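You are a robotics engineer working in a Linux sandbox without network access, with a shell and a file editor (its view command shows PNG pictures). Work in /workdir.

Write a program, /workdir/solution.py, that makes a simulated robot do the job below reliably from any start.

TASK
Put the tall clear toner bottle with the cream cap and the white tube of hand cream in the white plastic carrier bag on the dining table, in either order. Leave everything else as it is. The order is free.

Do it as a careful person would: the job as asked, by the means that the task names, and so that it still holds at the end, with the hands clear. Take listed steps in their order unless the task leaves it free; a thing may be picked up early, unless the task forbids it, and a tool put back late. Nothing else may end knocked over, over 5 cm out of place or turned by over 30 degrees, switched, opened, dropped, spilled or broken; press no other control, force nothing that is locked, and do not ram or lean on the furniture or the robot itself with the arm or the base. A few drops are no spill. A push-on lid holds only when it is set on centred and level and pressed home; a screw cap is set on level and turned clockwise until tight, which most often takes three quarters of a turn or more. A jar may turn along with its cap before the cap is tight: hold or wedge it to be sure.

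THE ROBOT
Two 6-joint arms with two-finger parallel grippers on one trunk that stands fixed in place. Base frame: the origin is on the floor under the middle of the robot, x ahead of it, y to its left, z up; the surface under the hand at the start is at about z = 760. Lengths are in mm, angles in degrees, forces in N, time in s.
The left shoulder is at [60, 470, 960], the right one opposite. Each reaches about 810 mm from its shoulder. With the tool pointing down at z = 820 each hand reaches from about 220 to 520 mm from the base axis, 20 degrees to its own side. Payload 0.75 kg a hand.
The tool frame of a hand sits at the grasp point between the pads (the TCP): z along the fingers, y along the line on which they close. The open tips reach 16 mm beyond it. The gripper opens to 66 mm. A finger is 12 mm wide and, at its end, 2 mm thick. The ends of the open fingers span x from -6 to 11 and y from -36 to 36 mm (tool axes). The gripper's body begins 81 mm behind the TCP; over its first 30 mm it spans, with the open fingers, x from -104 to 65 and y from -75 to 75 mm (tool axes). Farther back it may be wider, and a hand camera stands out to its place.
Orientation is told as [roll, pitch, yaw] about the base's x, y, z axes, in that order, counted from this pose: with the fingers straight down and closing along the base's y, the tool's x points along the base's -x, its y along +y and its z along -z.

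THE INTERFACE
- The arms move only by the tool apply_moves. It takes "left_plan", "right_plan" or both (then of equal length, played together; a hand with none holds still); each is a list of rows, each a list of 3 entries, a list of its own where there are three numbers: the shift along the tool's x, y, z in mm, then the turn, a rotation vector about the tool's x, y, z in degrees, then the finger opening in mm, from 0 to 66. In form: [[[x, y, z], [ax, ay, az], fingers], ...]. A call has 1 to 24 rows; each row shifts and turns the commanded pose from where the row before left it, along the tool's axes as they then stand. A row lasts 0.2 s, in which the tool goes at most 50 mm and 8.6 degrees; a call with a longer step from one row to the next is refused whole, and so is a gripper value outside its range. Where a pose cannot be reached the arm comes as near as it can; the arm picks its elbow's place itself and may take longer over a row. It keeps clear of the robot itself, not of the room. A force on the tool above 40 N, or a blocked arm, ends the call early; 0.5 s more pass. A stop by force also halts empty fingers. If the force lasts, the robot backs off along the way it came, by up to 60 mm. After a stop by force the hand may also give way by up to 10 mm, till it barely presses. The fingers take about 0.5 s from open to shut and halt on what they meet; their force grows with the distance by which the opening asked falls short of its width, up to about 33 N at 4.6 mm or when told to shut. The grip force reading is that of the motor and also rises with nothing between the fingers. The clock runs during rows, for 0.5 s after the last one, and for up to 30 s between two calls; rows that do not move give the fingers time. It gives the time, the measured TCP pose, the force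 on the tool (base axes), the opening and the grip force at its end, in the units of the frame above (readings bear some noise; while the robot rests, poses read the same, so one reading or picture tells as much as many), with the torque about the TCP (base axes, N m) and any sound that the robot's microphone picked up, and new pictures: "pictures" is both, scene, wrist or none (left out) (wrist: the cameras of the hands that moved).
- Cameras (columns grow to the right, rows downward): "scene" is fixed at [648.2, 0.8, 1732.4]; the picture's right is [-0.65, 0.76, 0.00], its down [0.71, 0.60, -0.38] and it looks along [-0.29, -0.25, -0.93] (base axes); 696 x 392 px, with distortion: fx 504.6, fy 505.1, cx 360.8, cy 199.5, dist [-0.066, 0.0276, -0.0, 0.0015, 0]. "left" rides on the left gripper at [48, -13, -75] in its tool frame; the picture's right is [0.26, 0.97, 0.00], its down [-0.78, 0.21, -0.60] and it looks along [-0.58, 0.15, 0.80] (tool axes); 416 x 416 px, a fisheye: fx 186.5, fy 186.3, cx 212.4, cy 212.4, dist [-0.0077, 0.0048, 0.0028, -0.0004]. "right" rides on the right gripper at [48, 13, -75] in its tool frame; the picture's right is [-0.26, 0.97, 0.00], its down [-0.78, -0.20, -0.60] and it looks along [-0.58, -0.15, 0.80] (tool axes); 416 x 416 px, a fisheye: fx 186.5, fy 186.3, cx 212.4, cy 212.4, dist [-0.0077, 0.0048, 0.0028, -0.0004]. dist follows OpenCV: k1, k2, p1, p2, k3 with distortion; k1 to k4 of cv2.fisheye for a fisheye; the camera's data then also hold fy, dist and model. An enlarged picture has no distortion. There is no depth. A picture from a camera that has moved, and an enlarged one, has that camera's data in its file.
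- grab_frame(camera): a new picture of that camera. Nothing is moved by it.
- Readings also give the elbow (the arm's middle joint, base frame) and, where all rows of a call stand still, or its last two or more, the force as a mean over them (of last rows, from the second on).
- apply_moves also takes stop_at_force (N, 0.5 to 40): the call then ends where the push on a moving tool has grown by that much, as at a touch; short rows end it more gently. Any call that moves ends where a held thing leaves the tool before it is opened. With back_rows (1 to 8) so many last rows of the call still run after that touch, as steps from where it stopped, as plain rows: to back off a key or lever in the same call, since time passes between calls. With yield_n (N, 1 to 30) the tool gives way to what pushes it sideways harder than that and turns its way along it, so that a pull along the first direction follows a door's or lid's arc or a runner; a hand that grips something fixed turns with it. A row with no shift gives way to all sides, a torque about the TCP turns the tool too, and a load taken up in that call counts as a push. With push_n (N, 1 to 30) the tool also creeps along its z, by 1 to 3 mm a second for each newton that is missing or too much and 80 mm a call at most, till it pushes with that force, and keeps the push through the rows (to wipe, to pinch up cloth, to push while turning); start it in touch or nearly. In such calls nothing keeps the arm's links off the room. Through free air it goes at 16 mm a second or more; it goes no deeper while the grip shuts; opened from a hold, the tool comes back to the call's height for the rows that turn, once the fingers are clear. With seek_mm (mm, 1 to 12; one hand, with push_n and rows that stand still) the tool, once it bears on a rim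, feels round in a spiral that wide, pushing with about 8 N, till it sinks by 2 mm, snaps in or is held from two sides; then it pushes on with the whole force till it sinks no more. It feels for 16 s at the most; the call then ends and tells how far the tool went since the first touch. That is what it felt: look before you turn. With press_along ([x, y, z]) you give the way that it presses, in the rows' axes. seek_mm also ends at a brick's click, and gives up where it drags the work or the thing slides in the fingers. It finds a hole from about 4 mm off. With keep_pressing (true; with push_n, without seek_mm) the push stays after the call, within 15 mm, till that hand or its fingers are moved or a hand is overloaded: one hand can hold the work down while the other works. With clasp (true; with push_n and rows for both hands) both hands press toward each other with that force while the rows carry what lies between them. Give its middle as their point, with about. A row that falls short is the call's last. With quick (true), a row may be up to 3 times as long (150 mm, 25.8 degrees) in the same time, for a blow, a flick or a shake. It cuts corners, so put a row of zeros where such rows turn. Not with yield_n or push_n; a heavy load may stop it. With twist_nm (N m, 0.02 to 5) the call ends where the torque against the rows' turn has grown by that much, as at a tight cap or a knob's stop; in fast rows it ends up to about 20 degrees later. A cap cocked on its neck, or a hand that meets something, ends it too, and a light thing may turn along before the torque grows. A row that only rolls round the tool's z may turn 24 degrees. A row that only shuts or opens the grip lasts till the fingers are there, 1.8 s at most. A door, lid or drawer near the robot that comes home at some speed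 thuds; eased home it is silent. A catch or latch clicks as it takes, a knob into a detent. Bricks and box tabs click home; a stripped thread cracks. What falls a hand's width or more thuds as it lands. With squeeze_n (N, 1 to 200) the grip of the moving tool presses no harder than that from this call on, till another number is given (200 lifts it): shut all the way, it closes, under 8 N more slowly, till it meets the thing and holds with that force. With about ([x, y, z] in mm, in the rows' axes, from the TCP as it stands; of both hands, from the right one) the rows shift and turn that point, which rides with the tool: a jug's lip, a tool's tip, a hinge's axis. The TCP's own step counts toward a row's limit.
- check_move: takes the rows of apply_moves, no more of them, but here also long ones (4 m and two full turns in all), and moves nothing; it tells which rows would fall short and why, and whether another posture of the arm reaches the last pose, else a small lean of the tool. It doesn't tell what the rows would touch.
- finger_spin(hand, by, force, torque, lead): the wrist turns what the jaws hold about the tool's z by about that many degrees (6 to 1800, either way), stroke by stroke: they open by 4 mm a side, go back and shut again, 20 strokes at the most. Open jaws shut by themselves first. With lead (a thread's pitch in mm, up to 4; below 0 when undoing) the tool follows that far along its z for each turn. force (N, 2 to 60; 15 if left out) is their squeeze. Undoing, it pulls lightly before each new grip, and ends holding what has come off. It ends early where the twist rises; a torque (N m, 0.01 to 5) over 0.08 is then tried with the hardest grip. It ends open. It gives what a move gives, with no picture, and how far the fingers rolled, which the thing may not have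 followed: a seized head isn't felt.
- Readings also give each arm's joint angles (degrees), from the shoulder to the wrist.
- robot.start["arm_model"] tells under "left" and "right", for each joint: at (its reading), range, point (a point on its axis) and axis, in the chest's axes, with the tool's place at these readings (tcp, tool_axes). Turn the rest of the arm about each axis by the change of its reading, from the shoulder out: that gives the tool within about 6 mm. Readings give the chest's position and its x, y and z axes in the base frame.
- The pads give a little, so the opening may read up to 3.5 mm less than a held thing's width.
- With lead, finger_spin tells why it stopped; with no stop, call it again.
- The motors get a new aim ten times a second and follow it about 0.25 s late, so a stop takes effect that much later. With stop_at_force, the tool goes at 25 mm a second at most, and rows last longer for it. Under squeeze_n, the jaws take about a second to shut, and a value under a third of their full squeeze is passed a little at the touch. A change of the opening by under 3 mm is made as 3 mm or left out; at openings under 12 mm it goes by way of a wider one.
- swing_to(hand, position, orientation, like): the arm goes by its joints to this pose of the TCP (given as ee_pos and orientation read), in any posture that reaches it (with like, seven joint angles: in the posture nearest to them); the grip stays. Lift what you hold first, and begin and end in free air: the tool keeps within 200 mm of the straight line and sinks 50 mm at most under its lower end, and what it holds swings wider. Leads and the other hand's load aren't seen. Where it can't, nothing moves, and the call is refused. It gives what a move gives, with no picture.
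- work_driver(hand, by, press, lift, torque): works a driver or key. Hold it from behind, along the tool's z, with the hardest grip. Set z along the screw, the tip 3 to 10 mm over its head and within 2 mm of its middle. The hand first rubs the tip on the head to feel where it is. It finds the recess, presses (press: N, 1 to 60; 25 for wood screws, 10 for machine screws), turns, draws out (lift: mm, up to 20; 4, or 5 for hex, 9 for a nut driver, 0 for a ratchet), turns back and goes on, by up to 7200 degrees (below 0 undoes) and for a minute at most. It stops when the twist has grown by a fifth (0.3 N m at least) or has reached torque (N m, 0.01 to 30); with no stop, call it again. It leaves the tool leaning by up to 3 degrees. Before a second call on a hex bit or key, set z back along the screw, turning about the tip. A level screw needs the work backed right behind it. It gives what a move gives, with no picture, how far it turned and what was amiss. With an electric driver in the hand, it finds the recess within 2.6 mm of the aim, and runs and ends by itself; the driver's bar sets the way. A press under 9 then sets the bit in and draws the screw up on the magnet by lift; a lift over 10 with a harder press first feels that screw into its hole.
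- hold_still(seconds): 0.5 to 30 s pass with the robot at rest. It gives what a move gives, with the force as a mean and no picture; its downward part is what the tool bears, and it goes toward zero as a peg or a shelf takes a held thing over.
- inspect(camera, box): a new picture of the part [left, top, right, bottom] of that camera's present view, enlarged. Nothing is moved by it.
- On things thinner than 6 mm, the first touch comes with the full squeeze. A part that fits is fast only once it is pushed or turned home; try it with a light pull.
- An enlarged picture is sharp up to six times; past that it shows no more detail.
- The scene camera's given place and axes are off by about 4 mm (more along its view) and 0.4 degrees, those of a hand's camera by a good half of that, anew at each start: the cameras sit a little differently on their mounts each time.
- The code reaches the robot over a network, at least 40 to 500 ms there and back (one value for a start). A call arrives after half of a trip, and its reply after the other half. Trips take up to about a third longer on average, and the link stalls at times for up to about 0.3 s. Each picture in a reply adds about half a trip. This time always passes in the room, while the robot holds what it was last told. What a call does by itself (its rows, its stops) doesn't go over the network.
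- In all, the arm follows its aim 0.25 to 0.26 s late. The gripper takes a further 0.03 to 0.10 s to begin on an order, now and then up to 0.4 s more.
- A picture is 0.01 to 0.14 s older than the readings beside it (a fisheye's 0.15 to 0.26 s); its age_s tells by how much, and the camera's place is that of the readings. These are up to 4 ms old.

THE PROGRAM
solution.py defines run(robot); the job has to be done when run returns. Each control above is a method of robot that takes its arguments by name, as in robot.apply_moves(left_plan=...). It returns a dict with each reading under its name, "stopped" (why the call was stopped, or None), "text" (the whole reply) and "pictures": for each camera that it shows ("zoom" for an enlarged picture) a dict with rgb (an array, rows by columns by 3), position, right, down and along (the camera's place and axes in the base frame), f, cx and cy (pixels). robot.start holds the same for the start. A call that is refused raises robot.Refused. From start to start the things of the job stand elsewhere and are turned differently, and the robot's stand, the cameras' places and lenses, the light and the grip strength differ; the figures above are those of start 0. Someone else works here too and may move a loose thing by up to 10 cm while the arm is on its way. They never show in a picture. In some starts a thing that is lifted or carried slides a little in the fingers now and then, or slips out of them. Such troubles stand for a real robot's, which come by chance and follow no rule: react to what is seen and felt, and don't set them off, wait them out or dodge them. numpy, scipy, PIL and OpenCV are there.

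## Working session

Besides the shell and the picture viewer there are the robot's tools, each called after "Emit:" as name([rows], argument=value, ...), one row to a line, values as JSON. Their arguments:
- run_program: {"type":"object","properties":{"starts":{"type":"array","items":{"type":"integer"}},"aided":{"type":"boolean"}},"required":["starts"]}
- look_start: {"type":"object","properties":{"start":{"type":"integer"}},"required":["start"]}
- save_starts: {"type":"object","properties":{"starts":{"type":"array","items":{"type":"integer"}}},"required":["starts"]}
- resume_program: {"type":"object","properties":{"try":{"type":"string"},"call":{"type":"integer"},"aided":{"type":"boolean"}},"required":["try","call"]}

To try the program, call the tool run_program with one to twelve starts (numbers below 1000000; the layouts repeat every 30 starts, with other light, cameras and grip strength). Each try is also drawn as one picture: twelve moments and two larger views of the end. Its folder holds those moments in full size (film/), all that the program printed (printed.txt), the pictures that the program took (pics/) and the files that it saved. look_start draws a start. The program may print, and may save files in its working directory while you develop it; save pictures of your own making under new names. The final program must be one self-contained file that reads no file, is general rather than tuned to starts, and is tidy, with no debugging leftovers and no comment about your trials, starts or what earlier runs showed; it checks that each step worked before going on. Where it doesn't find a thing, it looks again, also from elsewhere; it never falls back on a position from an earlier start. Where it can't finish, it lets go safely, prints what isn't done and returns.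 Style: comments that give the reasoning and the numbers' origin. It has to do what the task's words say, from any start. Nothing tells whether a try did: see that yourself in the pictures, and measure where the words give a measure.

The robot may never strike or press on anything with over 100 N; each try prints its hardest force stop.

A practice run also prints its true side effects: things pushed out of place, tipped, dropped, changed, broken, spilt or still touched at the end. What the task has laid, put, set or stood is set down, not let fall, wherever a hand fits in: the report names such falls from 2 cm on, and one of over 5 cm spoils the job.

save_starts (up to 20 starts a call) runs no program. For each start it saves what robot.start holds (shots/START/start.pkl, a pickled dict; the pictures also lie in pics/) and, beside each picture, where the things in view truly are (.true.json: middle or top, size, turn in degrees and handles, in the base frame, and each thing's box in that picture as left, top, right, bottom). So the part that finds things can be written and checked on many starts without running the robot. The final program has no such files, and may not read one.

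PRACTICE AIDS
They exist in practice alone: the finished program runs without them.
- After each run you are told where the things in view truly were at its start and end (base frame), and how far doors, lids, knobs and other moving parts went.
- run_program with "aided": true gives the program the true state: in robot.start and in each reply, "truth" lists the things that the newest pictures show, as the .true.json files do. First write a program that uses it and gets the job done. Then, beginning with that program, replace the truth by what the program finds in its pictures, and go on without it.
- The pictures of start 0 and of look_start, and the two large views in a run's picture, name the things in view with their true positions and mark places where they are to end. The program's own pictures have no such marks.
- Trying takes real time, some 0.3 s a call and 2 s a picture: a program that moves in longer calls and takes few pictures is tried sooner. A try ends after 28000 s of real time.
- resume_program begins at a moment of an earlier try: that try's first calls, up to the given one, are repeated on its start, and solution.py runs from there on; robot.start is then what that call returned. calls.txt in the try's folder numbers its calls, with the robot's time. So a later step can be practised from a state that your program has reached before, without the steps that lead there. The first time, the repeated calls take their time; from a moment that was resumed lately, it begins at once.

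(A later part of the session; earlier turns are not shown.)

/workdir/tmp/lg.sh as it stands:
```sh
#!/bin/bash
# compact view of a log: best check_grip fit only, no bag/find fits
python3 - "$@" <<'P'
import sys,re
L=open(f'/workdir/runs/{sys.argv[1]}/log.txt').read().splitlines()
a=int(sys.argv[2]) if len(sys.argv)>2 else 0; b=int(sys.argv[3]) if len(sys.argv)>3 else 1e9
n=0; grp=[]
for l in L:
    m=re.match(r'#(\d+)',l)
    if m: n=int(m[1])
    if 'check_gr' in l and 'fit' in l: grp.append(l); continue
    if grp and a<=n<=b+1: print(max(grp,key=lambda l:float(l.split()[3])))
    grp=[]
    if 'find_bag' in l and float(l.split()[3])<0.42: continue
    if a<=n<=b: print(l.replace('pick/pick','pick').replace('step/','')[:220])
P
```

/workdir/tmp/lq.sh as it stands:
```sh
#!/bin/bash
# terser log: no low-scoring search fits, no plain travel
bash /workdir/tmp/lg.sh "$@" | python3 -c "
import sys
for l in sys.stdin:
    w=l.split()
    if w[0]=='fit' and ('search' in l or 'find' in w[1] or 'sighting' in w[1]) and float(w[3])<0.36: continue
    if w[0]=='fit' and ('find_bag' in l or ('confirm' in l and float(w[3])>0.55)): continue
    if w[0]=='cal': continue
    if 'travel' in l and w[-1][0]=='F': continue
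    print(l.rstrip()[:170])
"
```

```bash
cd /workdir; for s in 330 333 335 338 339 340; do echo == $s; grep -E "^PICK|SAYS|INJ|SURVEY" runs/028_start$s/log.txt | cut -c1-140; done
```

```text
== 330
SURVEY [('ton', '[-244 284 101]'), ('han', '[-218 158 70]')] bag [630 -300 760] yaw 1 todo ['ton', 'han']
PICK right toner bottle [383 -19 760] standing angle 60 h 104 across 69 q [72 51 67 -62 79 116] cost 1.14
INJECTED drop toner bottle
SAYS Looking again, because the toner bottle is not in the fingers.
SURVEY [('han', '[-218 158 70]'), ('ton', '[-176 238 24]')] bag [630 -300 760] yaw 1 todo ['ton', 'han']
PICK left toner bottle [373 -2 784] LYING angle 120 h 72 across 10 q [-54 50 69 -1 29 -17] cost 0.74
SURVEY [('han', '[-218 157 70]'), ('ton', '[-267 378 24]')] bag [630 -300 760] yaw 1 todo ['ton', 'han']
PICK right toner bottle [373 175 784] LYING angle 60 h 103 across 10 q [59 49 72 7 28 148] cost 0.13
SURVEY [('han', '[-215 111 70]'), ('ton', '[-20 3 23]')] bag [616 -274 760] yaw -5 todo ['han']
PICK right hand cream tube [410 -145 760] standing angle 60 h 57 across 64 q [62 52 74 -55 86 131] cost 0.99
SAYS Looking again, because the hand cream tube has slipped in the fingers.
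SURVEY [('han', '[-217 107 70]'), ('ton', '[-19 2 22]')] bag [614 -273 760] yaw -6 todo ['han']
PICK right hand cream tube [411 -143 760] standing angle 60 h 57 across 14 q [42 29 128 0 -37 0] cost 1.46
INJECTED drop hand cream tube
SAYS Looking again, because the hand cream tube has slipped in the fingers.
SURVEY [('han', '[-208 99 70]'), ('ton', '[-20 3 24]')] bag [615 -274 760] yaw -6 todo ['han']
PICK right hand cream tube [418 -155 760] standing angle 60 h 56 across 55 q [60 52 75 -55 86 131] cost 0.97
SURVEY [('ton', '[-3 8 24]'), ('han', '[-63 13 12]')] bag [612 -275 760] yaw -6 todo []
SAYS The toner bottle is in the bag.
SAYS The hand cream tube is in the bag.
== 333
SURVEY [('ton', '[-276 217 100]'), ('han', '[-299 330 70]')] bag [642 -200 760] yaw 1 todo ['ton', 'han']
PICK right toner bottle [364 13 760] standing angle 75 h 99 across 17 q [51 37 110 -31 -46 17] cost 0.58
INJECTED drop toner bottle
SAYS Looking again, because the toner bottle is not in the fingers.
SURVEY [('han', '[-314 339 70]'), ('ton', '[-282 298 24]')] bag [642 -201 760] yaw 1 todo ['ton', 'han']
PICK right toner bottle [327 -3 784] LYING angle 120 h 71 across 20 q [54 50 70 41 43 -41] cost 1.88
SURVEY [('han', '[-318 341 70]'), ('ton', '[-322 130 24]')] bag [642 -200 760] yaw 1 todo ['ton', 'han']
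PICK right toner bottle [287 -170 784] LYING angle 87 h 106 across 0 q [58 41 83 -1 59 -14] cost 0.01
SURVEY [('han', '[-289 352 70]'), ('ton', '[-42 19 23]')] bag [633 -194 760] yaw 4 todo ['han']
PICK right hand cream tube [320 136 760] standing angle 70 h 57 across 73 q [61 52 83 -41 -30 30] cost 0.88
INJECTED drop hand cream tube
SAYS Looking again, because the hand cream tube is not in the fingers.
SURVEY [('ton', '[-42 19 23]'), ('han', '[-308 422 13]')] bag [632 -194 760] yaw 4 todo ['han']
PICK left hand cream tube [301 136 783] LYING angle 82 h 62 across 0 q [-43 19 128 -28 23 -114] cost 0.56
SURVEY [('han', '[-203 295 70]'), ('ton', '[-41 20 23]')] bag [632 -194 760] yaw 4 todo ['han']
PICK right hand cream tube [409 85 760] standing angle 70 h 57 across 63 q [58 51 87 0 -27 0] cost 0.00
SURVEY [('ton', '[-9 24 24]'), ('han', '[-47 15 25]')] bag [619 -195 760] yaw 2 todo []
SAYS The toner bottle is in the bag.
SAYS The hand cream tube is in the bag.
== 335
SURVEY [('ton', '[-239 165 101]'), ('han', '[-201 334 70]')] bag [638 -251 760] yaw 0 todo ['ton', 'han']
PICK right toner bottle [398 -87 760] standing angle 60 h 104 across 41 q [49 23 123 0 -26 0] cost 0.15
INJECTED drop toner bottle
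SAYS Looking again, because the toner bottle has slipped in the fingers.
SURVEY [('ton', '[-188 18 24]'), ('han', '[-368 224 70]')] bag [650 -297 760] yaw -29 todo ['ton', 'han']
PICK right toner bottle [406 -237 784] LYING angle 87 h 106 across 0 q [32 50 66 0 68 4] cost inf
SURVEY [('ton', '[-6 -54 23]'), ('han', '[-250 256 70]')] bag [646 -203 760] yaw -10 todo ['han']
PICK right hand cream tube [444 93 760] standing angle 70 h 57 across 58 q [55 55 78 0 -22 0] cost 0.18
SAYS Looking again, because the hand cream tube has been moved.
SURVEY [('han', '[-264 274 70]'), ('ton', '[-28 -37 22]')] bag [670 -216 760] yaw -6 todo ['han']
PICK right hand cream tube [434 82 760] standing angle 70 h 57 across 88 q [55 52 82 0 -25 0] cost 0.06
INJECTED drop hand cream tube
SAYS Looking again, because the hand cream tube has slipped in the fingers.
SURVEY [('han', '[-254 177 70]'), ('ton', '[-29 -36 26]')] bag [670 -217 760] yaw -5 todo ['han']
PICK right hand cream tube [432 -19 760] standing angle 70 h 57 across 89 q [50 43 105 0 -38 0] cost 0.00
SAYS Looking again, because the right arm stopped in row 6 (right hand): the force on the tool passed its limit at 62 N (the readings are fr
SURVEY [('han', '[-253 176 70]'), ('ton', '[-27 -37 25]')] bag [668 -216 760] yaw -5 todo ['han']
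PICK right hand cream tube [432 -19 760] standing angle 60 h 56 across 31 q [66 55 70 -71 63 116] cost 1.18
SURVEY [('ton', '[-23 -47 24]')] bag [672 -203 760] yaw 5 todo []
SAYS The toner bottle is in the bag.
SAYS The hand cream tube is in the bag.
== 338
SURVEY [('ton', '[-263 400 100]'), ('han', '[-220 249 70]')] bag [646 -297 760] yaw 1 todo ['ton', 'han']
PICK right toner bottle [376 98 760] standing angle 60 h 104 across 74 q [74 53 64 -71 51 101] cost 1.26
SAYS Looking again, because the toner bottle has slipped in the fingers.
SURVEY [('ton', '[-251 412 100]'), ('han', '[-219 249 70]')] bag [646 -297 760] yaw 1 todo ['ton', 'han']
PICK right toner bottle [388 111 760] standing angle 60 h 104 across 59 q [70 49 70 -79 34 99] cost 1.38
SAYS Looking again, because the toner bottle has slipped in the fingers.
SURVEY [('ton', '[-246 418 100]'), ('han', '[-221 248 70]')] bag [646 -297 760] yaw 1 todo ['ton', 'han']
PICK right toner bottle [395 117 760] standing angle 60 h 104 across 60 q [70 51 67 -77 34 96] cost 1.35
SAYS Looking again, because the toner bottle has slipped in the fingers.
SURVEY [('ton', '[-239 429 100]'), ('han', '[-220 249 70]')] bag [646 -297 760] yaw 1 todo ['ton', 'han']
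PICK right toner bottle [401 128 760] standing angle 60 h 104 across 59 q [69 54 61 -73 35 91] cost 1.46
INJECTED drop toner bottle
SAYS Looking again, because the toner bottle has slipped in the fingers.
SURVEY [('ton', '[-313 353 100]'), ('han', '[-219 250 70]')] bag [646 -297 760] yaw 1 todo ['ton', 'han']
PICK right toner bottle [327 50 760] standing angle 60 h 104 across 27 q [63 32 105 0 -17 0] cost 1.35
SAYS Looking again, because the toner bottle has slipped in the fingers.
SURVEY [('ton', '[-306 358 100]'), ('han', '[-219 249 70]')] bag [646 -297 760] yaw 1 todo ['ton', 'han']
PICK right toner bottle [334 56 760] standing angle 60 h 104 across 87 q [79 50 69 -68 65 110] cost 1.63
SURVEY [('han', '[-211 240 70]'), ('ton', '[-30 21 23]')] bag [629 -295 760] yaw -1 todo ['han']
PICK right hand cream tube [422 -51 760] standing angle 70 h 57 across 31 q [49 39 114 0 -44 0] cost 0.00
INJECTED drop hand cream tube
SAYS Looking again, because the hand cream tube has slipped in the fingers.
SURVEY [('han', '[-296 114 70]'), ('ton', '[-28 20 23]')] bag [625 -296 760] yaw -3 todo ['han']
PICK right hand cream tube [336 -167 760] standing angle 70 h 57 across 55 q [28 33 137 -54 -64 9] cost 1.18
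SAYS Looking again, because the hand cream tube has slipped in the fingers.
SURVEY [('han', '[-296 120 70]'), ('ton', '[-27 20 23]')] bag [625 -295 760] yaw -3 todo ['han']
PICK right hand cream tube [337 -157 760] standing angle 70 h 57 across 86 q [30 33 135 -54 -63 10] cost 1.17
SAYS Looking again, because the hand cream tube has slipped in the fingers.
SURVEY [('han', '[-197 208 70]'), ('ton', '[-27 20 23]')] bag [625 -295 760] yaw -3 todo ['han']
PICK right hand cream tube [441 -75 760] standing angle 70 h 57 across 86 q [47 39 115 0 -44 0] cost 0.00
SAYS Looking again, because the hand cream tube has slipped in the fingers.
SURVEY [('han', '[-196 186 70]'), ('ton', '[-31 21 25]')] bag [629 -296 760] yaw -4 todo ['han']
PICK right hand cream tube [445 -98 760] standing angle 70 h 57 across 85 q [45 38 119 0 -47 0] cost 0.28
SURVEY [('ton', '[-13 20 24]'), ('han', '[-59 12 13]')] bag [625 -292 760] yaw -4 todo []
SAYS The toner bottle is in the bag.
SAYS The hand cream tube is in the bag.
== 339
SURVEY [('ton', '[-202 272 100]'), ('han', '[-222 392 70]')] bag [642 -244 760] yaw 2 todo ['ton', 'han']
PICK right toner bottle [432 22 760] standing angle 75 h 99 across 37 q [53 41 101 0 -37 0] cost 0.00
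INJECTED drop toner bottle
SAYS Looking again, because the toner bottle is not in the fingers.
SURVEY [('han', '[-224 391 70]'), ('ton', '[-141 334 24]')] bag [642 -244 760] yaw 1 todo ['ton', 'han']
PICK left toner bottle [426 11 784] LYING angle 45 h 120 across 20 q [-25 59 58 -52 71 -43] cost 2.82
SURVEY [('ton', '[-237 130 100]'), ('han', '[-221 393 70]')] bag [642 -244 760] yaw 2 todo ['ton', 'han']
PICK right toner bottle [401 -122 760] standing angle 60 h 104 across 45 q [45 21 128 0 -29 0] cost 0.04
SURVEY [('han', '[-244 368 70]'), ('ton', '[-29 19 24]')] bag [633 -239 760] yaw -3 todo ['han']
PICK right hand cream tube [408 141 760] standing angle 70 h 57 across 40 q [60 57 72 0 -19 0] cost 0.33
INJECTED drop hand cream tube
SAYS Looking again, because the hand cream tube has slipped in the fingers.
SURVEY [('ton', '[-28 21 25]'), ('han', '[-195 296 13]')] bag [632 -239 760] yaw -2 todo ['han']
PICK left hand cream tube [417 1 783] LYING angle 70 h 56 across 0 q [-39 52 65 -32 60 -87] cost 0.55
SAYS Looking again, because the right arm stopped in row 3 (right hand): the force on the tool passed its limit at 58 N (the readings are fr
SURVEY [('han', '[-234 146 70]'), ('ton', '[-27 20 21]')] bag [631 -239 760] yaw -2 todo ['han']
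PICK right hand cream tube [403 -84 760] standing angle 60 h 57 across 74 q [48 32 121 0 -33 0] cost 0.08
SURVEY [('ton', '[-13 24 23]'), ('han', '[-58 5 12]')] bag [631 -238 760] yaw -8 todo []
SAYS The toner bottle is in the bag.
SAYS The hand cream tube is in the bag.
== 340
SURVEY [('ton', '[-384 307 100]'), ('han', '[-176 371 70]')] bag [646 -302 760] yaw 0 todo ['ton', 'han']
PICK right toner bottle [261 3 760] standing angle 75 h 99 across 52 q [45 51 79 74 85 -130] cost 1.24
INJECTED drop toner bottle
SAYS Looking again, because the toner bottle is not in the fingers.
SURVEY [('han', '[-176 371 70]'), ('ton', '[-282 472 24]')] bag [646 -302 760] yaw 0 todo ['ton', 'han']
PICK left toner bottle [436 101 784] LYING angle 75 h 99 across 10 q [-40 25 115 -23 27 -161] cost 0.38
SURVEY [('ton', '[-246 190 100]'), ('han', '[-176 371 70]')] bag [646 -302 760] yaw 0 todo ['ton', 'han']
PICK right toner bottle [399 -114 760] standing angle 60 h 104 across 44 q [46 21 127 0 -28 0] cost 0.05
SURVEY [('han', '[-169 367 70]'), ('ton', '[-41 19 23]')] bag [640 -297 760] yaw 1 todo ['han']
PICK right hand cream tube [468 68 760] standing angle 70 h 57 across 22 q [53 53 81 0 -24 0] cost 0.08
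INJECTED drop hand cream tube
SAYS Looking again, because the hand cream tube has slipped in the fingers.
SURVEY [('ton', '[-41 18 22]'), ('han', '[-157 258 13]')] bag [641 -297 760] yaw 0 todo ['han']
PICK right hand cream tube [435 -91 783] LYING angle 105 h 14 across 0 q [45 47 72 0 55 -2] cost 0.01
SURVEY [('ton', '[-41 19 23]'), ('han', '[-274 187 13]')] bag [640 -297 760] yaw 1 todo ['han']
PICK right hand cream tube [317 -164 783] LYING angle 82 h 62 across 0 q [49 46 74 1 76 2] cost 0.17
SURVEY [('ton', '[-18 23 24]'), ('han', '[-75 4 13]')] bag [637 -296 760] yaw -1 todo []
SAYS The toner bottle is in the bag.
SAYS The hand cream tube is in the bag.
```

```bash
cd /workdir; bash tmp/lq.sh 028_start335 26 400 | grep -v "sighting" | cut -c1-175
```

```text
#26 t35 bag_it/pick r3 w43.8 [402 -86 865] d[1 2 -5] F10 ton[405 -87 859]t0
#27 t36 pick/withdraw r3 w43.8 [399 -88 879] d[4 3 -19] F13 ton[402 -89 873]t2
#28 t37 pick/withdraw r2 w43.8 [399 -84 902] d[1 1 -5] F14 ton[403 -85 897]t1
     fit pick/check_gr ton 0.45 moved [1 0 1] s 107 off [1 0 -2] ang 33 err [-5 -1 -2]
INJECTED drop toner bottle
#30 t47 lay_in_b/carry_to r11 w21.1 [420 -122 1016] d[-17 42 -93] F10 ton[384 -119 913]t17
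     fit carry_to/check_gr ton 0.13 moved [20 -2 -9] s 199 off [10 0 -17] ang 32 err [22 17 4]
SAYS Looking again, because the toner bottle has slipped in the fingers.
     fit recover/check_gr ton 0.18 moved [0 -2 0] s 199 off [12 0 -18] ang 33 err [22 16 3]
#33 t50 recover/set_down r8 w21.1 [423 -90 1031] d[28 -5 -18] F14 ton[389 -106 929]t16 right hand out of reach, approached as far as the arm can: row 5 (row 5: the arm ca
#34 t51 recover/set_down rS w21.1 [423 -90 1028] d[0 0 3] F2 ton[388 -106 926]t16
#35 t52 recover/set_down r5 w21.1 [423 -83 1018] d[1 -6 14] F14 ton[387 -107 916]t18 right hand out of reach, approached as far as the arm can: row 2 (row 2: the arm can'
#36 t53 recover/set_down rS w21.1 [422 -83 1015] d[0 0 3] F2 ton[386 -107 914]t18
#37 t54 recover/set_down r3 w21.1 [421 -83 1010] d[1 -1 8] F11 ton[386 -109 909]t19 right hand out of reach, approached as far as the arm can: row 1 (row 1: the arm can't
#38 t55 recover/set_down rS w21.1 [421 -83 1007] d[0 0 3] F2 ton[385 -109 907]t19
#39 t56 recover/set_down r4 w21.1 [423 -59 974] d[-1 -24 36] F15 ton[387 -95 876]t22
#40 t57 recover/set_down r1 w21.1 [425 -54 980] d[1 -1 3] F14 ton[388 -89 882]t22
#41 t58 set_down/lower_an r1 w21.1 [425 -53 977] d[2 3 13] F9 ton[387 -88 879]t22
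#42 t59 set_down/lower_an r1 w21.1 [426 -52 975] d[2 1 10] F6 ton[388 -86 876]t22
#43 t60 set_down/lower_an r1 w21.1 [426 -51 971] d[1 0 8] F3 ton[389 -84 873]t21
#44 t61 set_down/lower_an r1 w21.1 [427 -51 968] d[0 0 7] F2 ton[390 -85 869]t21
#45 t62 set_down/lower_an r1 w21.1 [425 -51 961] d[2 0 8] F2 ton[389 -85 863]t21
#46 t63 set_down/lower_an r1 w21.1 [425 -51 956] d[1 0 7] F4 ton[389 -84 858]t21
#47 t64 set_down/lower_an r1 w21.1 [426 -51 955] d[0 0 3] F6 ton[389 -84 858]t22
#48 t65 set_down/lower_an r1 w21.1 [427 -50 955] d[-1 -1 -2] F9 ton[390 -83 858]t22
#49 t67 lower_an/let_go r3 w65.9 [427 -49 955] d[0 -2 -8] F2 ton[486 -157 784]t90 pla[659 -261 806] heard: thud
#50 t68 let_go/withdraw r3 w65.9 [402 -80 951] d[24 28 -3] F17 ton[504 -190 784]t90 pla[663 -271 808]
#51 t70 let_go/withdraw r2 w65.9 [400 -81 975] d[1 0 -4] F10
#52 t71 let_go/withdraw r3 w65.9 [374 -101 1007] d[26 24 -8] F16
SURVEY [('ton', '[-188 18 24]'), ('han', '[-368 224 70]')] bag [650 -297 760] yaw -29 todo ['ton', 'han']
PICK right toner bottle [406 -237 784] LYING angle 87 h 106 across 0 q [32 50 66 0 68 4] cost inf
     fit calibrat/confirm_ ton 0.20 moved [5 -1 0] err [-5 -2 0]
     fit calibrat/confirm_ ton 0.27 moved [-33 39 0] err [-44 38 0]
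     fit calibrat/sight ton 0.36 moved [2 0 -20] err [-9 -1 -20]
     fit approach/confirm_ han 0.40 moved [-3 5 0] err [-6 -4 0]
     fit calibrat/confirm_ ton 0.16 moved [1 -6 0] err [-10 -6 0]
     fit calibrat/confirm_ ton 0.37 moved [-88 -73 0] err [-98 -73 0]
     fit calibrat/sight ton 0.44 moved [5 -3 0] err [-6 -4 0]
#75 t121 pick/approach r2 w65.9 [505 -186 851] d[-3 1 20] F17 pla[664 -271 805]
     fit approach/sight ton 0.43 moved [1 1 1] err [-6 -3 1]
#77 t122 pick/approach r2 w65.9 [509 -187 829] d[1 2 26] F7 ton[504 -189 784]t90 pla[667 -273 801]
#78 t123 pick/approach r1 w65.9 [506 -189 825] d[5 2 6] F8 pla[667 -274 800]
     fit approach/sight ton 0.38 moved [-2 2 -1] err [-8 -2 0]
#80 t125 pick/approach r3 w65.9 [504 -191 782] d[4 2 46] F6 ton[502 -186 784]t90 pla[673 -278 795]
#81 t126 pick/approach r1 w65.9 [502 -188 781] d[2 1 4] F6
#82 t127 bag_it/pick r3 w42.6 [501 -188 780] d[2 3 3] F8 ton[503 -188 784]t90 pla[673 -277 795]
#83 t128 pick/withdraw r3 w42.6 [494 -190 790] d[9 6 -7] F11 ton[496 -191 794]t93
#84 t129 pick/withdraw r3 w42.6 [504 -186 821] d[1 1 3] F12 ton[505 -186 824]t90 pla[672 -276 796]
     fit pick/check_gr ton 0.43 moved [0 0 0] s 104 off [0 0 -4] ang 4 err [-6 -3 0]
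#86 t133 lay_in_b/carry_to r11 w42.6 [464 -212 971] d[48 30 -116] F10 ton[467 -212 975]t93 pla[672 -276 795]
#87 t136 lay_in_b/carry_to r11 w42.6 [511 -258 973] d[-45 48 29] F20 ton[512 -252 975]t78
#88 t139 lay_in_b/carry_to r11 w42.6 [556 -306 964] d[-41 48 16] F24 ton[560 -296 963]t55
#89 t141 lay_in_b/carry_to r9 w42.6 [590 -341 965] d[-30 35 7] F20 ton[598 -329 963]t50
     fit carry_to/check_gr ton 0.33 moved [0 0 0] s 105 off [0 -1 -4] ang 6 err [-8 -5 1]
     fit lay_in_b/confirm_ car 0.13 moved [3 -1 0] err [-19 -23 0]
     fit lay_in_b/confirm_ car 0.25 moved [22 22 0] err [0 1 0]
#92 t144 bag_it/lay_in_b r1 w42.6 [595 -342 965] d[-2 0 9] F9 ton[602 -329 963]t51
#93 t144 bag_it/lay_in_b r1 w42.6 [594 -342 965] d[2 0 18] F8 ton[602 -330 963]t51
#94 t145 bag_it/lay_in_b r1 w42.6 [593 -341 967] d[2 -1 26] F11 ton[601 -329 965]t51
#95 t147 bag_it/lay_in_b r7 w42.6 [597 -335 899] d[-2 -6 103] F5 ton[604 -323 897]t54
#96 t149 bag_it/lay_in_b r3 w42.6 [594 -332 863] d[3 -1 41] F24 ton[601 -320 861]t51
#97 t149 bag_it/lay_in_b r1 w42.6 [597 -330 870] d[1 1 4] F24 ton[604 -319 867]t51
#98 t151 bag_it/lay_in_b r3 w42.6 [606 -299 849] d[-7 -30 30] F25 ton[614 -288 848]t61 pla[671 -255 795]
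#99 t152 bag_it/lay_in_b r3 w42.6 [619 -272 828] d[-8 -27 28] F24 ton[626 -260 829]t69 pla[671 -231 794]
#100 t153 bag_it/lay_in_b r3 w42.6 [624 -248 809] d[-2 -19 28] F12 ton[631 -237 811]t78 pla[670 -211 794]
#101 t154 bag_it/lay_in_b r1 w42.6 [622 -251 809] d[7 4 14] F14 ton[629 -240 810]t77 pla[669 -212 794]
#102 t155 bag_it/lay_in_b r1 w42.6 [624 -254 810] d[5 3 17] F19 ton[631 -243 811]t77
#103 t156 bag_it/lay_in_b r4 w42.2 [627 -254 787] d[3 3 43] F22 ton[634 -244 791]t94 pla[671 -207 793]
#104 t158 lay_in_b/let_go r3 w55.7 [628 -255 790] d[2 3 16] F12 ton[635 -244 784]t90 pla[666 -206 792]
#105 t158 let_go/withdraw r2 w56.3 [631 -255 802] d[0 3 5] F12 ton[641 -246 784]t90 pla[665 -206 791]
#106 t160 let_go/withdraw r3 w56.3 [608 -250 824] d[28 1 0] F26 ton[644 -247 784]t90
#107 t161 let_go/withdraw r5 w56.3 [584 -246 890] d[28 1 -34] F23 pla[666 -206 790]
     fit search/find_on_ ton 0.62 moved [0 0 -1] err [-13 -6 -1] at [630 -255] tint 0.073
     fit search/find_on_ ton 0.41 moved [0 -1 -3] err [-13 -7 -3] at [630 -256] tint 0.072
     fit search/find_on_ ton 0.61 moved [-11 3 -5] err [-9 -9 -5] at [634 -257] tint 0.073
     fit search/find_on_ han 0.48 moved [-2 1 0] err [198 -311 -45] at [638 -225] tint 0.083
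     fit search/find_on_ han 0.47 moved [0 3 1] err [195 -313 -44] at [635 -227] tint 0.081
     fit search/find_on_ han 0.42 moved [0 -1 2] err [215 -291 -55] at [655 -205] tint 0.088
     fit search/find_on_ han 0.36 moved [-4 -4 -2] err [201 -359 -59] at [641 -273] tint 0.059
SURVEY [('ton', '[-6 -54 23]'), ('han', '[-250 256 70]')] bag [646 -203 760] yaw -10 todo ['han']
PICK right hand cream tube [444 93 760] standing angle 70 h 57 across 58 q [55 55 78 0 -22 0] cost 0.18
#128 t215 bag_it/pick r3 w65.9 [295 -561 1094] d[-2 0 6] F3
     fit calibrat/confirm_ han 0.25 moved [-10 -10 0] err [-6 -3 0]
SAYS Looking again, because the hand cream tube has been moved.
     fit search/find_on_ ton 0.82 moved [3 0 -2] err [-6 -2 -2] at [638 -250] tint 0.086
     fit search/find_on_ ton 0.53 moved [-3 -1 0] err [-6 -2 0] at [637 -251] tint 0.087
     fit search/find_on_ ton 0.43 moved [2 7 1] err [8 45 1] at [652 -203] tint 0.080
     fit search/find_on_ ton 0.40 moved [1 1 -1] err [7 44 -1] at [651 -204] tint 0.081
SURVEY [('han', '[-264 274 70]'), ('ton', '[-28 -37 22]')] bag [670 -216 760] yaw -6 todo ['han']
PICK right hand cream tube [434 82 760] standing angle 70 h 57 across 88 q [55 52 82 0 -25 0] cost 0.06
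     fit calibrat/sight han 0.46 moved [-7 4 -21] err [-13 0 -21]
     fit calibrat/sight han 0.47 moved [2 5 2] err [-3 2 2]
#146 t244 pick/approach r3 w65.9 [400 36 843] d[-12 -21 4] F16
     fit approach/sight han 0.48 moved [3 0 0] err [-1 0 1]
#148 t245 pick/approach r2 w65.9 [414 56 834] d[-13 -14 17] F16
     fit approach/sight han 0.49 moved [1 -1 0] err [-1 -1 1]
#150 t247 pick/approach r3 w65.9 [438 88 817] d[-22 -29 25] F20
#151 t248 bag_it/pick r3 w30.4 [439 89 817] d[3 3 9] F10 han[439 86 830]t0
#152 t250 pick/withdraw r3 w31.0 [439 86 830] d[4 7 -3] F18 han[439 83 830]t1
#153 t251 pick/withdraw r2 w28.5 [439 89 856] d[3 2 11] F21 han[440 87 856]t2
     fit pick/check_gr han 0.39 moved [11 0 -1] s 67 off [3 0 -8] ang 21 err [-6 -4 3]
INJECTED drop hand cream tube
#155 t261 lay_in_b/carry_to r11 w5.4 [496 -18 908] d[-52 111 -14] F21 han[449 -23 866]t35
     fit carry_to/check_gr han 0.13 moved [0 -4 9] s 129 off [2 2 -4] ang 25 err [32 20 -14]
SAYS Looking again, because the hand cream tube has slipped in the fingers.
     fit recover/check_gr han 0.16 moved [-6 -4 -4] s 123 off [0 0 1] ang 19 err [35 15 -9]
#158 t267 stand/carry_to r16 w5.4 [463 -20 934] d[50 15 7] F15 han[444 -28 871]t10
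#159 t268 stand/carry_to r1 w5.4 [460 -16 932] d[21 14 19] F15 han[444 -27 869]t8
     fit carry_to/check_gr han 0.15 moved [-13 -1 -8] s 115 off [-1 -2 2] ang 13 err [29 15 20]
#161 t271 stand/set_down r8 w5.4 [481 4 903] d[-2 -4 46] F9 han[449 -18 853]t21
#162 t272 stand/set_down r1 w5.4 [481 1 901] d[17 16 26] F20 han[448 -21 850]t21
#163 t273 stand/set_down r1 w5.4 [479 -4 907] d[17 16 26] F21 han[447 -24 855]t20
#164 t274 set_down/lower_an r1 w5.4 [479 -4 907] d[15 15 34] F8 han[448 -24 856]t20
#165 t274 set_down/lower_an r1 w5.4 [480 -3 910] d[15 14 27] F4 han[448 -23 857]t20
#166 t275 set_down/lower_an r1 w5.4 [480 -2 912] d[15 14 19] F14 han[449 -22 859]t19
#167 t276 set_down/lower_an r1 w5.4 [482 0 910] d[13 12 16] F16 han[451 -20 858]t19
#168 t277 set_down/lower_an r1 w5.4 [483 1 906] d[12 11 15] F15 han[452 -19 853]t19
#169 t278 set_down/lower_an r1 w5.4 [484 2 901] d[11 10 16] F16 han[453 -18 848]t19
#170 t278 set_down/lower_an r1 w5.4 [485 3 897] d[9 9 15] F17 han[455 -17 844]t19
#171 t279 set_down/lower_an r1 w5.4 [487 4 893] d[8 7 14] F16 han[456 -16 839]t19
#172 t280 set_down/lower_an r1 w5.4 [487 5 888] d[7 7 13] F17 han[457 -15 835]t19
#173 t281 set_down/lower_an r1 w5.4 [490 7 886] d[5 5 11] F17 han[459 -13 833]t19
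#174 t282 set_down/lower_an r1 w5.4 [492 8 884] d[3 3 7] F16 han[461 -12 832]t20
#175 t283 lower_an/let_go r3 w65.9 [492 8 881] d[3 4 5] F14 han[446 -11 832]t10
#176 t285 let_go/withdraw r4 w65.9 [463 -27 867] d[32 39 19] F15 han[431 -27 832]t10
#177 t286 let_go/withdraw r2 w65.9 [454 -30 890] d[11 10 12] F18 han[437 -16 830]t0
#178 t287 let_go/withdraw r3 w65.9 [428 -56 895] d[36 40 37] F18
#179 t288 let_go/withdraw r1 w65.9 [430 -57 912] d[13 13 35] F7
     fit search/find_on_ ton 0.82 moved [3 0 2] err [-6 -2 2] at [638 -250] tint 0.085
     fit search/find_on_ ton 0.53 moved [-2 -1 0] err [-6 -2 0] at [638 -251] tint 0.086
     fit search/find_on_ ton 0.45 moved [0 2 -1] err [6 41 -1] at [650 -208] tint 0.080
     fit search/find_on_ ton 0.41 moved [1 4 1] err [8 47 1] at [651 -201] tint 0.079
SURVEY [('han', '[-254 177 70]'), ('ton', '[-29 -36 26]')] bag [670 -217 760] yaw -5 todo ['han']
PICK right hand cream tube [432 -19 760] standing angle 70 h 57 across 89 q [50 43 105 0 -38 0] cost 0.00
#187 t305 take_bea/travel r11 w62.1 [282 -572 793] d[8 14 307] F13 stopped in row 6 (right hand): the force on the tool passed its limit at 62 N (the readings are from af
SAYS Looking again, because the right arm stopped in row 6 (right hand): the force on the tool passed its limit at 62 N (the readings are from after the stop); the comman
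     fit search/find_on_ ton 0.83 moved [3 -1 1] err [-6 -2 1] at [638 -251] tint 0.086
     fit search/find_on_ ton 0.54 moved [-2 -1 -3] err [-6 -3 -3] at [638 -251] tint 0.087
     fit search/find_on_ ton 0.44 moved [1 4 -1] err [8 43 -1] at [651 -206] tint 0.081
     fit search/find_on_ ton 0.40 moved [1 3 -1] err [8 47 -1] at [651 -202] tint 0.079
SURVEY [('han', '[-253 176 70]'), ('ton', '[-27 -37 25]')] bag [668 -216 760] yaw -5 todo ['han']
PICK right hand cream tube [432 -19 760] standing angle 60 h 56 across 31 q [66 55 70 -71 63 116] cost 1.18
     fit calibrat/sight han 0.49 moved [-5 3 -17] err [-10 1 -17]
     fit calibrat/sight han 0.38 moved [0 -3 2] err [-6 -6 2]
#204 t335 pick/approach r2 w65.9 [372 -9 853] d[-14 5 8] F19
     fit approach/sight han 0.34 moved [1 1 1] err [-5 -4 2]
#206 t337 pick/approach r2 w65.9 [396 -13 840] d[-21 8 24] F20
     fit approach/sight han 0.34 moved [-2 -1 0] err [-7 -4 1]
#208 t338 pick/approach r3 w65.9 [433 -20 817] d[-33 11 36] F21
#209 t340 bag_it/pick r3 w41.0 [433 -18 817] d[3 3 13] F12 han[437 -14 830]t0
#210 t341 pick/withdraw r3 w41.0 [432 -21 833] d[5 6 -3] F25 han[436 -17 846]t2
#211 t342 pick/withdraw r2 w41.0 [433 -19 859] d[3 2 13] F23 han[437 -15 871]t1
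     fit pick/check_gr han 0.44 moved [-1 -1 0] s 55 off [1 -1 -2] ang 28 err [-7 -5 3]
#213 t347 lay_in_b/carry_to r11 w41.0 [524 -186 956] d[-88 167 -61] F9 han[533 -188 967]t31
#214 t350 lay_in_b/carry_to r11 w41.0 [583 -245 951] d[-58 53 39] F25 han[591 -249 959]t51
#215 t350 lay_in_b/carry_to r2 w41.0 [593 -241 920] d[-7 -5 42] F23 han[602 -245 927]t52
     fit carry_to/check_gr han 0.38 moved [-1 0 0] s 55 off [1 -1 -2] ang 29 err [-9 -7 4]
     fit lay_in_b/confirm_ car 0.31 moved [1 -1 0] err [4 -11 0]
     fit lay_in_b/confirm_ car 0.30 moved [2 -1 0] err [4 -11 0]
#218 t353 bag_it/lay_in_b r1 w41.0 [597 -241 921] d[0 0 9] F3 han[606 -246 928]t53
#219 t354 bag_it/lay_in_b r1 w41.0 [597 -240 921] d[4 -1 20] F9 han[606 -245 928]t54
#220 t355 bag_it/lay_in_b r1 w41.0 [598 -241 922] d[2 -1 28] F21 han[606 -246 929]t54
#221 t357 bag_it/lay_in_b r6 w41.0 [599 -235 867] d[1 -8 91] F7 han[606 -239 874]t55
#222 t358 bag_it/lay_in_b r3 w41.0 [593 -232 835] d[6 0 39] F8 ton[645 -247 784]t90 han[600 -237 841]t54 pla[666 -207 790]
#223 t360 bag_it/lay_in_b r3 w41.0 [592 -204 821] d[3 -26 20] F14 han[600 -210 826]t63 pla[665 -207 790]
#224 t361 bag_it/lay_in_b r4 w41.0 [594 -181 812] d[2 -22 18] F6 han[601 -189 815]t75 pla[665 -203 791]
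#225 t362 bag_it/lay_in_b r4 w40.6 [595 -180 789] d[0 -1 30] F9 ton[659 -248 784]t90 han[601 -188 792]t80 pla[668 -203 792]
#226 t363 bag_it/lay_in_b r1 w40.0 [595 -181 784] d[-1 1 5] F11 ton[660 -249 784]t90 han[600 -189 786]t85 pla[670 -203 792]
#227 t366 lay_in_b/let_go r3 w54.7 [596 -181 786] d[-6 1 -5] F5 ton[658 -248 784]t90 han[599 -192 777]t94 pla[668 -203 790]
#228 t366 let_go/withdraw r2 w55.0 [591 -182 788] d[-1 2 -6] F21 ton[657 -248 784]t90 han[596 -194 776]t95 pla[666 -203 789]
#229 t368 let_go/withdraw r2 w55.0 [600 -178 802] d[-6 0 0] F17 han[607 -190 781]t89 pla[667 -202 790]
#230 t369 let_go/withdraw r3 w55.0 [584 -204 812] d[22 31 8] F26 han[598 -195 774]t98 pla[666 -203 789]
#231 t370 let_go/withdraw r1 w55.0 [586 -205 828] d[4 3 18] F23 han[598 -195 773]t98
#232 t371 let_go/withdraw r5 w55.0 [576 -235 880] d[15 30 -21] F21
     fit search/find_on_ ton 0.53 moved [-2 -2 0] err [-4 -3 0] at [653 -252] tint 0.071
     fit search/find_on_ ton 0.42 moved [2 2 0] err [-5 -4 0] at [652 -253] tint 0.069
     fit search/find_on_ han 0.38 moved [-2 0 -1] err [75 0 -1] at [673 -195] tint 0.099
SURVEY [('ton', '[-23 -47 24]')] bag [672 -203 760] yaw 5 todo []
SAYS The toner bottle is in the bag.
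SAYS The hand cream tube is in the bag.
```

```bash
cd /workdir; ls dev tmp | head -80; wc -l dev/p*.py; cat dev/mk.sh; cat tmp/lg.sh; bash tmp/lg.sh 028_start335 175 192
```

```text
dev:
core0.py
mk.sh
p1_geometry.py
p2_shapes.py
p3_see.py
p4_arm.py
p5_plan.py
p6_bag.py
p7_job.py
x_drop.py
x_drop2.py
x_exp.py
x_log.py
x_swing.py

tmp:
V.pkl
a.png
b.png
bag.png
bag1.py
bag2.py
bagC.npy
bagC2.npy
bottle.png
c1.py
c2.py
dev_before_turn
e1.py
e2.py
e3.py
e4.py
e5.py
e6.py
e7.py
ed.py
f1.py
f2.py
g1.py
g10.py
g10a.out
g10b.out
g2.py
g3.py
g4.out
g4.py
g5.py
g6.py
g7.py
g8.py
g9.py
g9a.out
g9b.out
g9c.out
g9d.out
inb.pkl
inhand.pkl
int.pkl
kin0.py
lg.sh
lib.py
lq.sh
m1.py
mont.py
mouth.png
ov.py
ov0.png
ov1.png
ov2.png
ov3.png
prof.py
s1.out
s1.py
slip.py
t1.py
t10.py
t11.py
t12.py
t13.py
   95 dev/p1_geometry.py
  146 dev/p2_shapes.py
  192 dev/p3_see.py
  203 dev/p4_arm.py
  156 dev/p5_plan.py
   33 dev/p6_bag.py
  487 dev/p7_job.py
 1312 total
#!/bin/bash
cd /workdir/dev; cat p[1-7]_*.py $1 > ../solution.py; python3 -m py_compile ../solution.py
#!/bin/bash
# compact view of a log: best check_grip fit only, no bag/find fits
python3 - "$@" <<'P'
import sys,re
L=open(f'/workdir/runs/{sys.argv[1]}/log.txt').read().splitlines()
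a=int(sys.argv[2]) if len(sys.argv)>2 else 0; b=int(sys.argv[3]) if len(sys.argv)>3 else 1e9
n=0; grp=[]
for l in L:
    m=re.match(r'#(\d+)',l)
    if m: n=int(m[1])
    if 'check_gr' in l and 'fit' in l: grp.append(l); continue
    if grp and a<=n<=b+1: print(max(grp,key=lambda l:float(l.split()[3])))
    grp=[]
    if 'find_bag' in l and float(l.split()[3])<0.42: continue
    if a<=n<=b: print(l.replace('pick/pick','pick').replace('step/','')[:220])
P
#175 t283 lower_an/let_go r3 w65.9 [492 8 881] d[3 4 5] F14 han[446 -11 832]t10
#176 t285 let_go/withdraw r4 w65.9 [463 -27 867] d[32 39 19] F15 han[431 -27 832]t10
#177 t286 let_go/withdraw r2 w65.9 [454 -30 890] d[11 10 12] F18 han[437 -16 830]t0
#178 t287 let_go/withdraw r3 w65.9 [428 -56 895] d[36 40 37] F18
#179 t288 let_go/withdraw r1 w65.9 [430 -57 912] d[13 13 35] F7
#180 t292 park/travel r19 w65.9 [458 -278 997] d[-14 231 -50] F15
#181 t295 park/travel r11 w65.9 [399 -493 936] d[103 247 133] F13
#182 t297 park/travel r9 w65.9 [255 -586 910] d[177 120 158] F14
     fit find_upr/sighting han 0.78 moved [2 1 0] err [-5 -3 0] at [432 -19] tint 0.066
     fit search/find_on_ ton 0.82 moved [3 0 2] err [-6 -2 2] at [638 -250] tint 0.085
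     fit search/find_on_ ton 0.53 moved [-2 -1 0] err [-6 -2 0] at [638 -251] tint 0.086
     fit search/find_on_ ton 0.45 moved [0 2 -1] err [6 41 -1] at [650 -208] tint 0.080
     fit search/find_on_ ton 0.41 moved [1 4 1] err [8 47 1] at [651 -201] tint 0.079
SURVEY [('han', '[-254 177 70]'), ('ton', '[-29 -36 26]')] bag [670 -217 760] yaw -5 todo ['han']
PICK right hand cream tube [432 -19 760] standing angle 70 h 57 across 89 q [50 43 105 0 -38 0] cost 0.00
#187 t305 take_bea/travel r11 w62.1 [282 -572 793] d[8 14 307] F13 stopped in row 6 (right hand): the force on the tool passed its limit at 62 N (the readings are from after the stop); the commanded pose is now the measu
SAYS Looking again, because the right arm stopped in row 6 (right hand): the force on the tool passed its limit at 62 N (the readings are from after the stop); the commanded pose is now the measured one.
#188 t309 park/travel r15 w65.9 [342 -774 914] d[-59 202 -120] F9
#189 t311 park/travel r11 w65.9 [318 -710 1009] d[24 -70 -79] F9
#190 t314 park/travel r9 w65.9 [292 -561 1090] d[26 -151 -70] F8
     fit find_upr/sighting han 0.78 moved [2 1 0] err [-5 -3 0] at [432 -19] tint 0.067
     fit search/find_on_ ton 0.83 moved [3 -1 1] err [-6 -2 1] at [638 -251] tint 0.086
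     fit search/find_on_ ton 0.54 moved [-2 -1 -3] err [-6 -3 -3] at [638 -251] tint 0.087
     fit search/find_on_ ton 0.44 moved [1 4 -1] err [8 43 -1] at [651 -206] tint 0.081
     fit search/find_on_ ton 0.40 moved [1 3 -1] err [8 47 -1] at [651 -202] tint 0.079
SURVEY [('han', '[-253 176 70]'), ('ton', '[-27 -37 25]')] bag [668 -216 760] yaw -5 todo ['han']
PICK right hand cream tube [432 -19 760] standing angle 60 h 56 across 31 q [66 55 70 -71 63 116] cost 1.18
```

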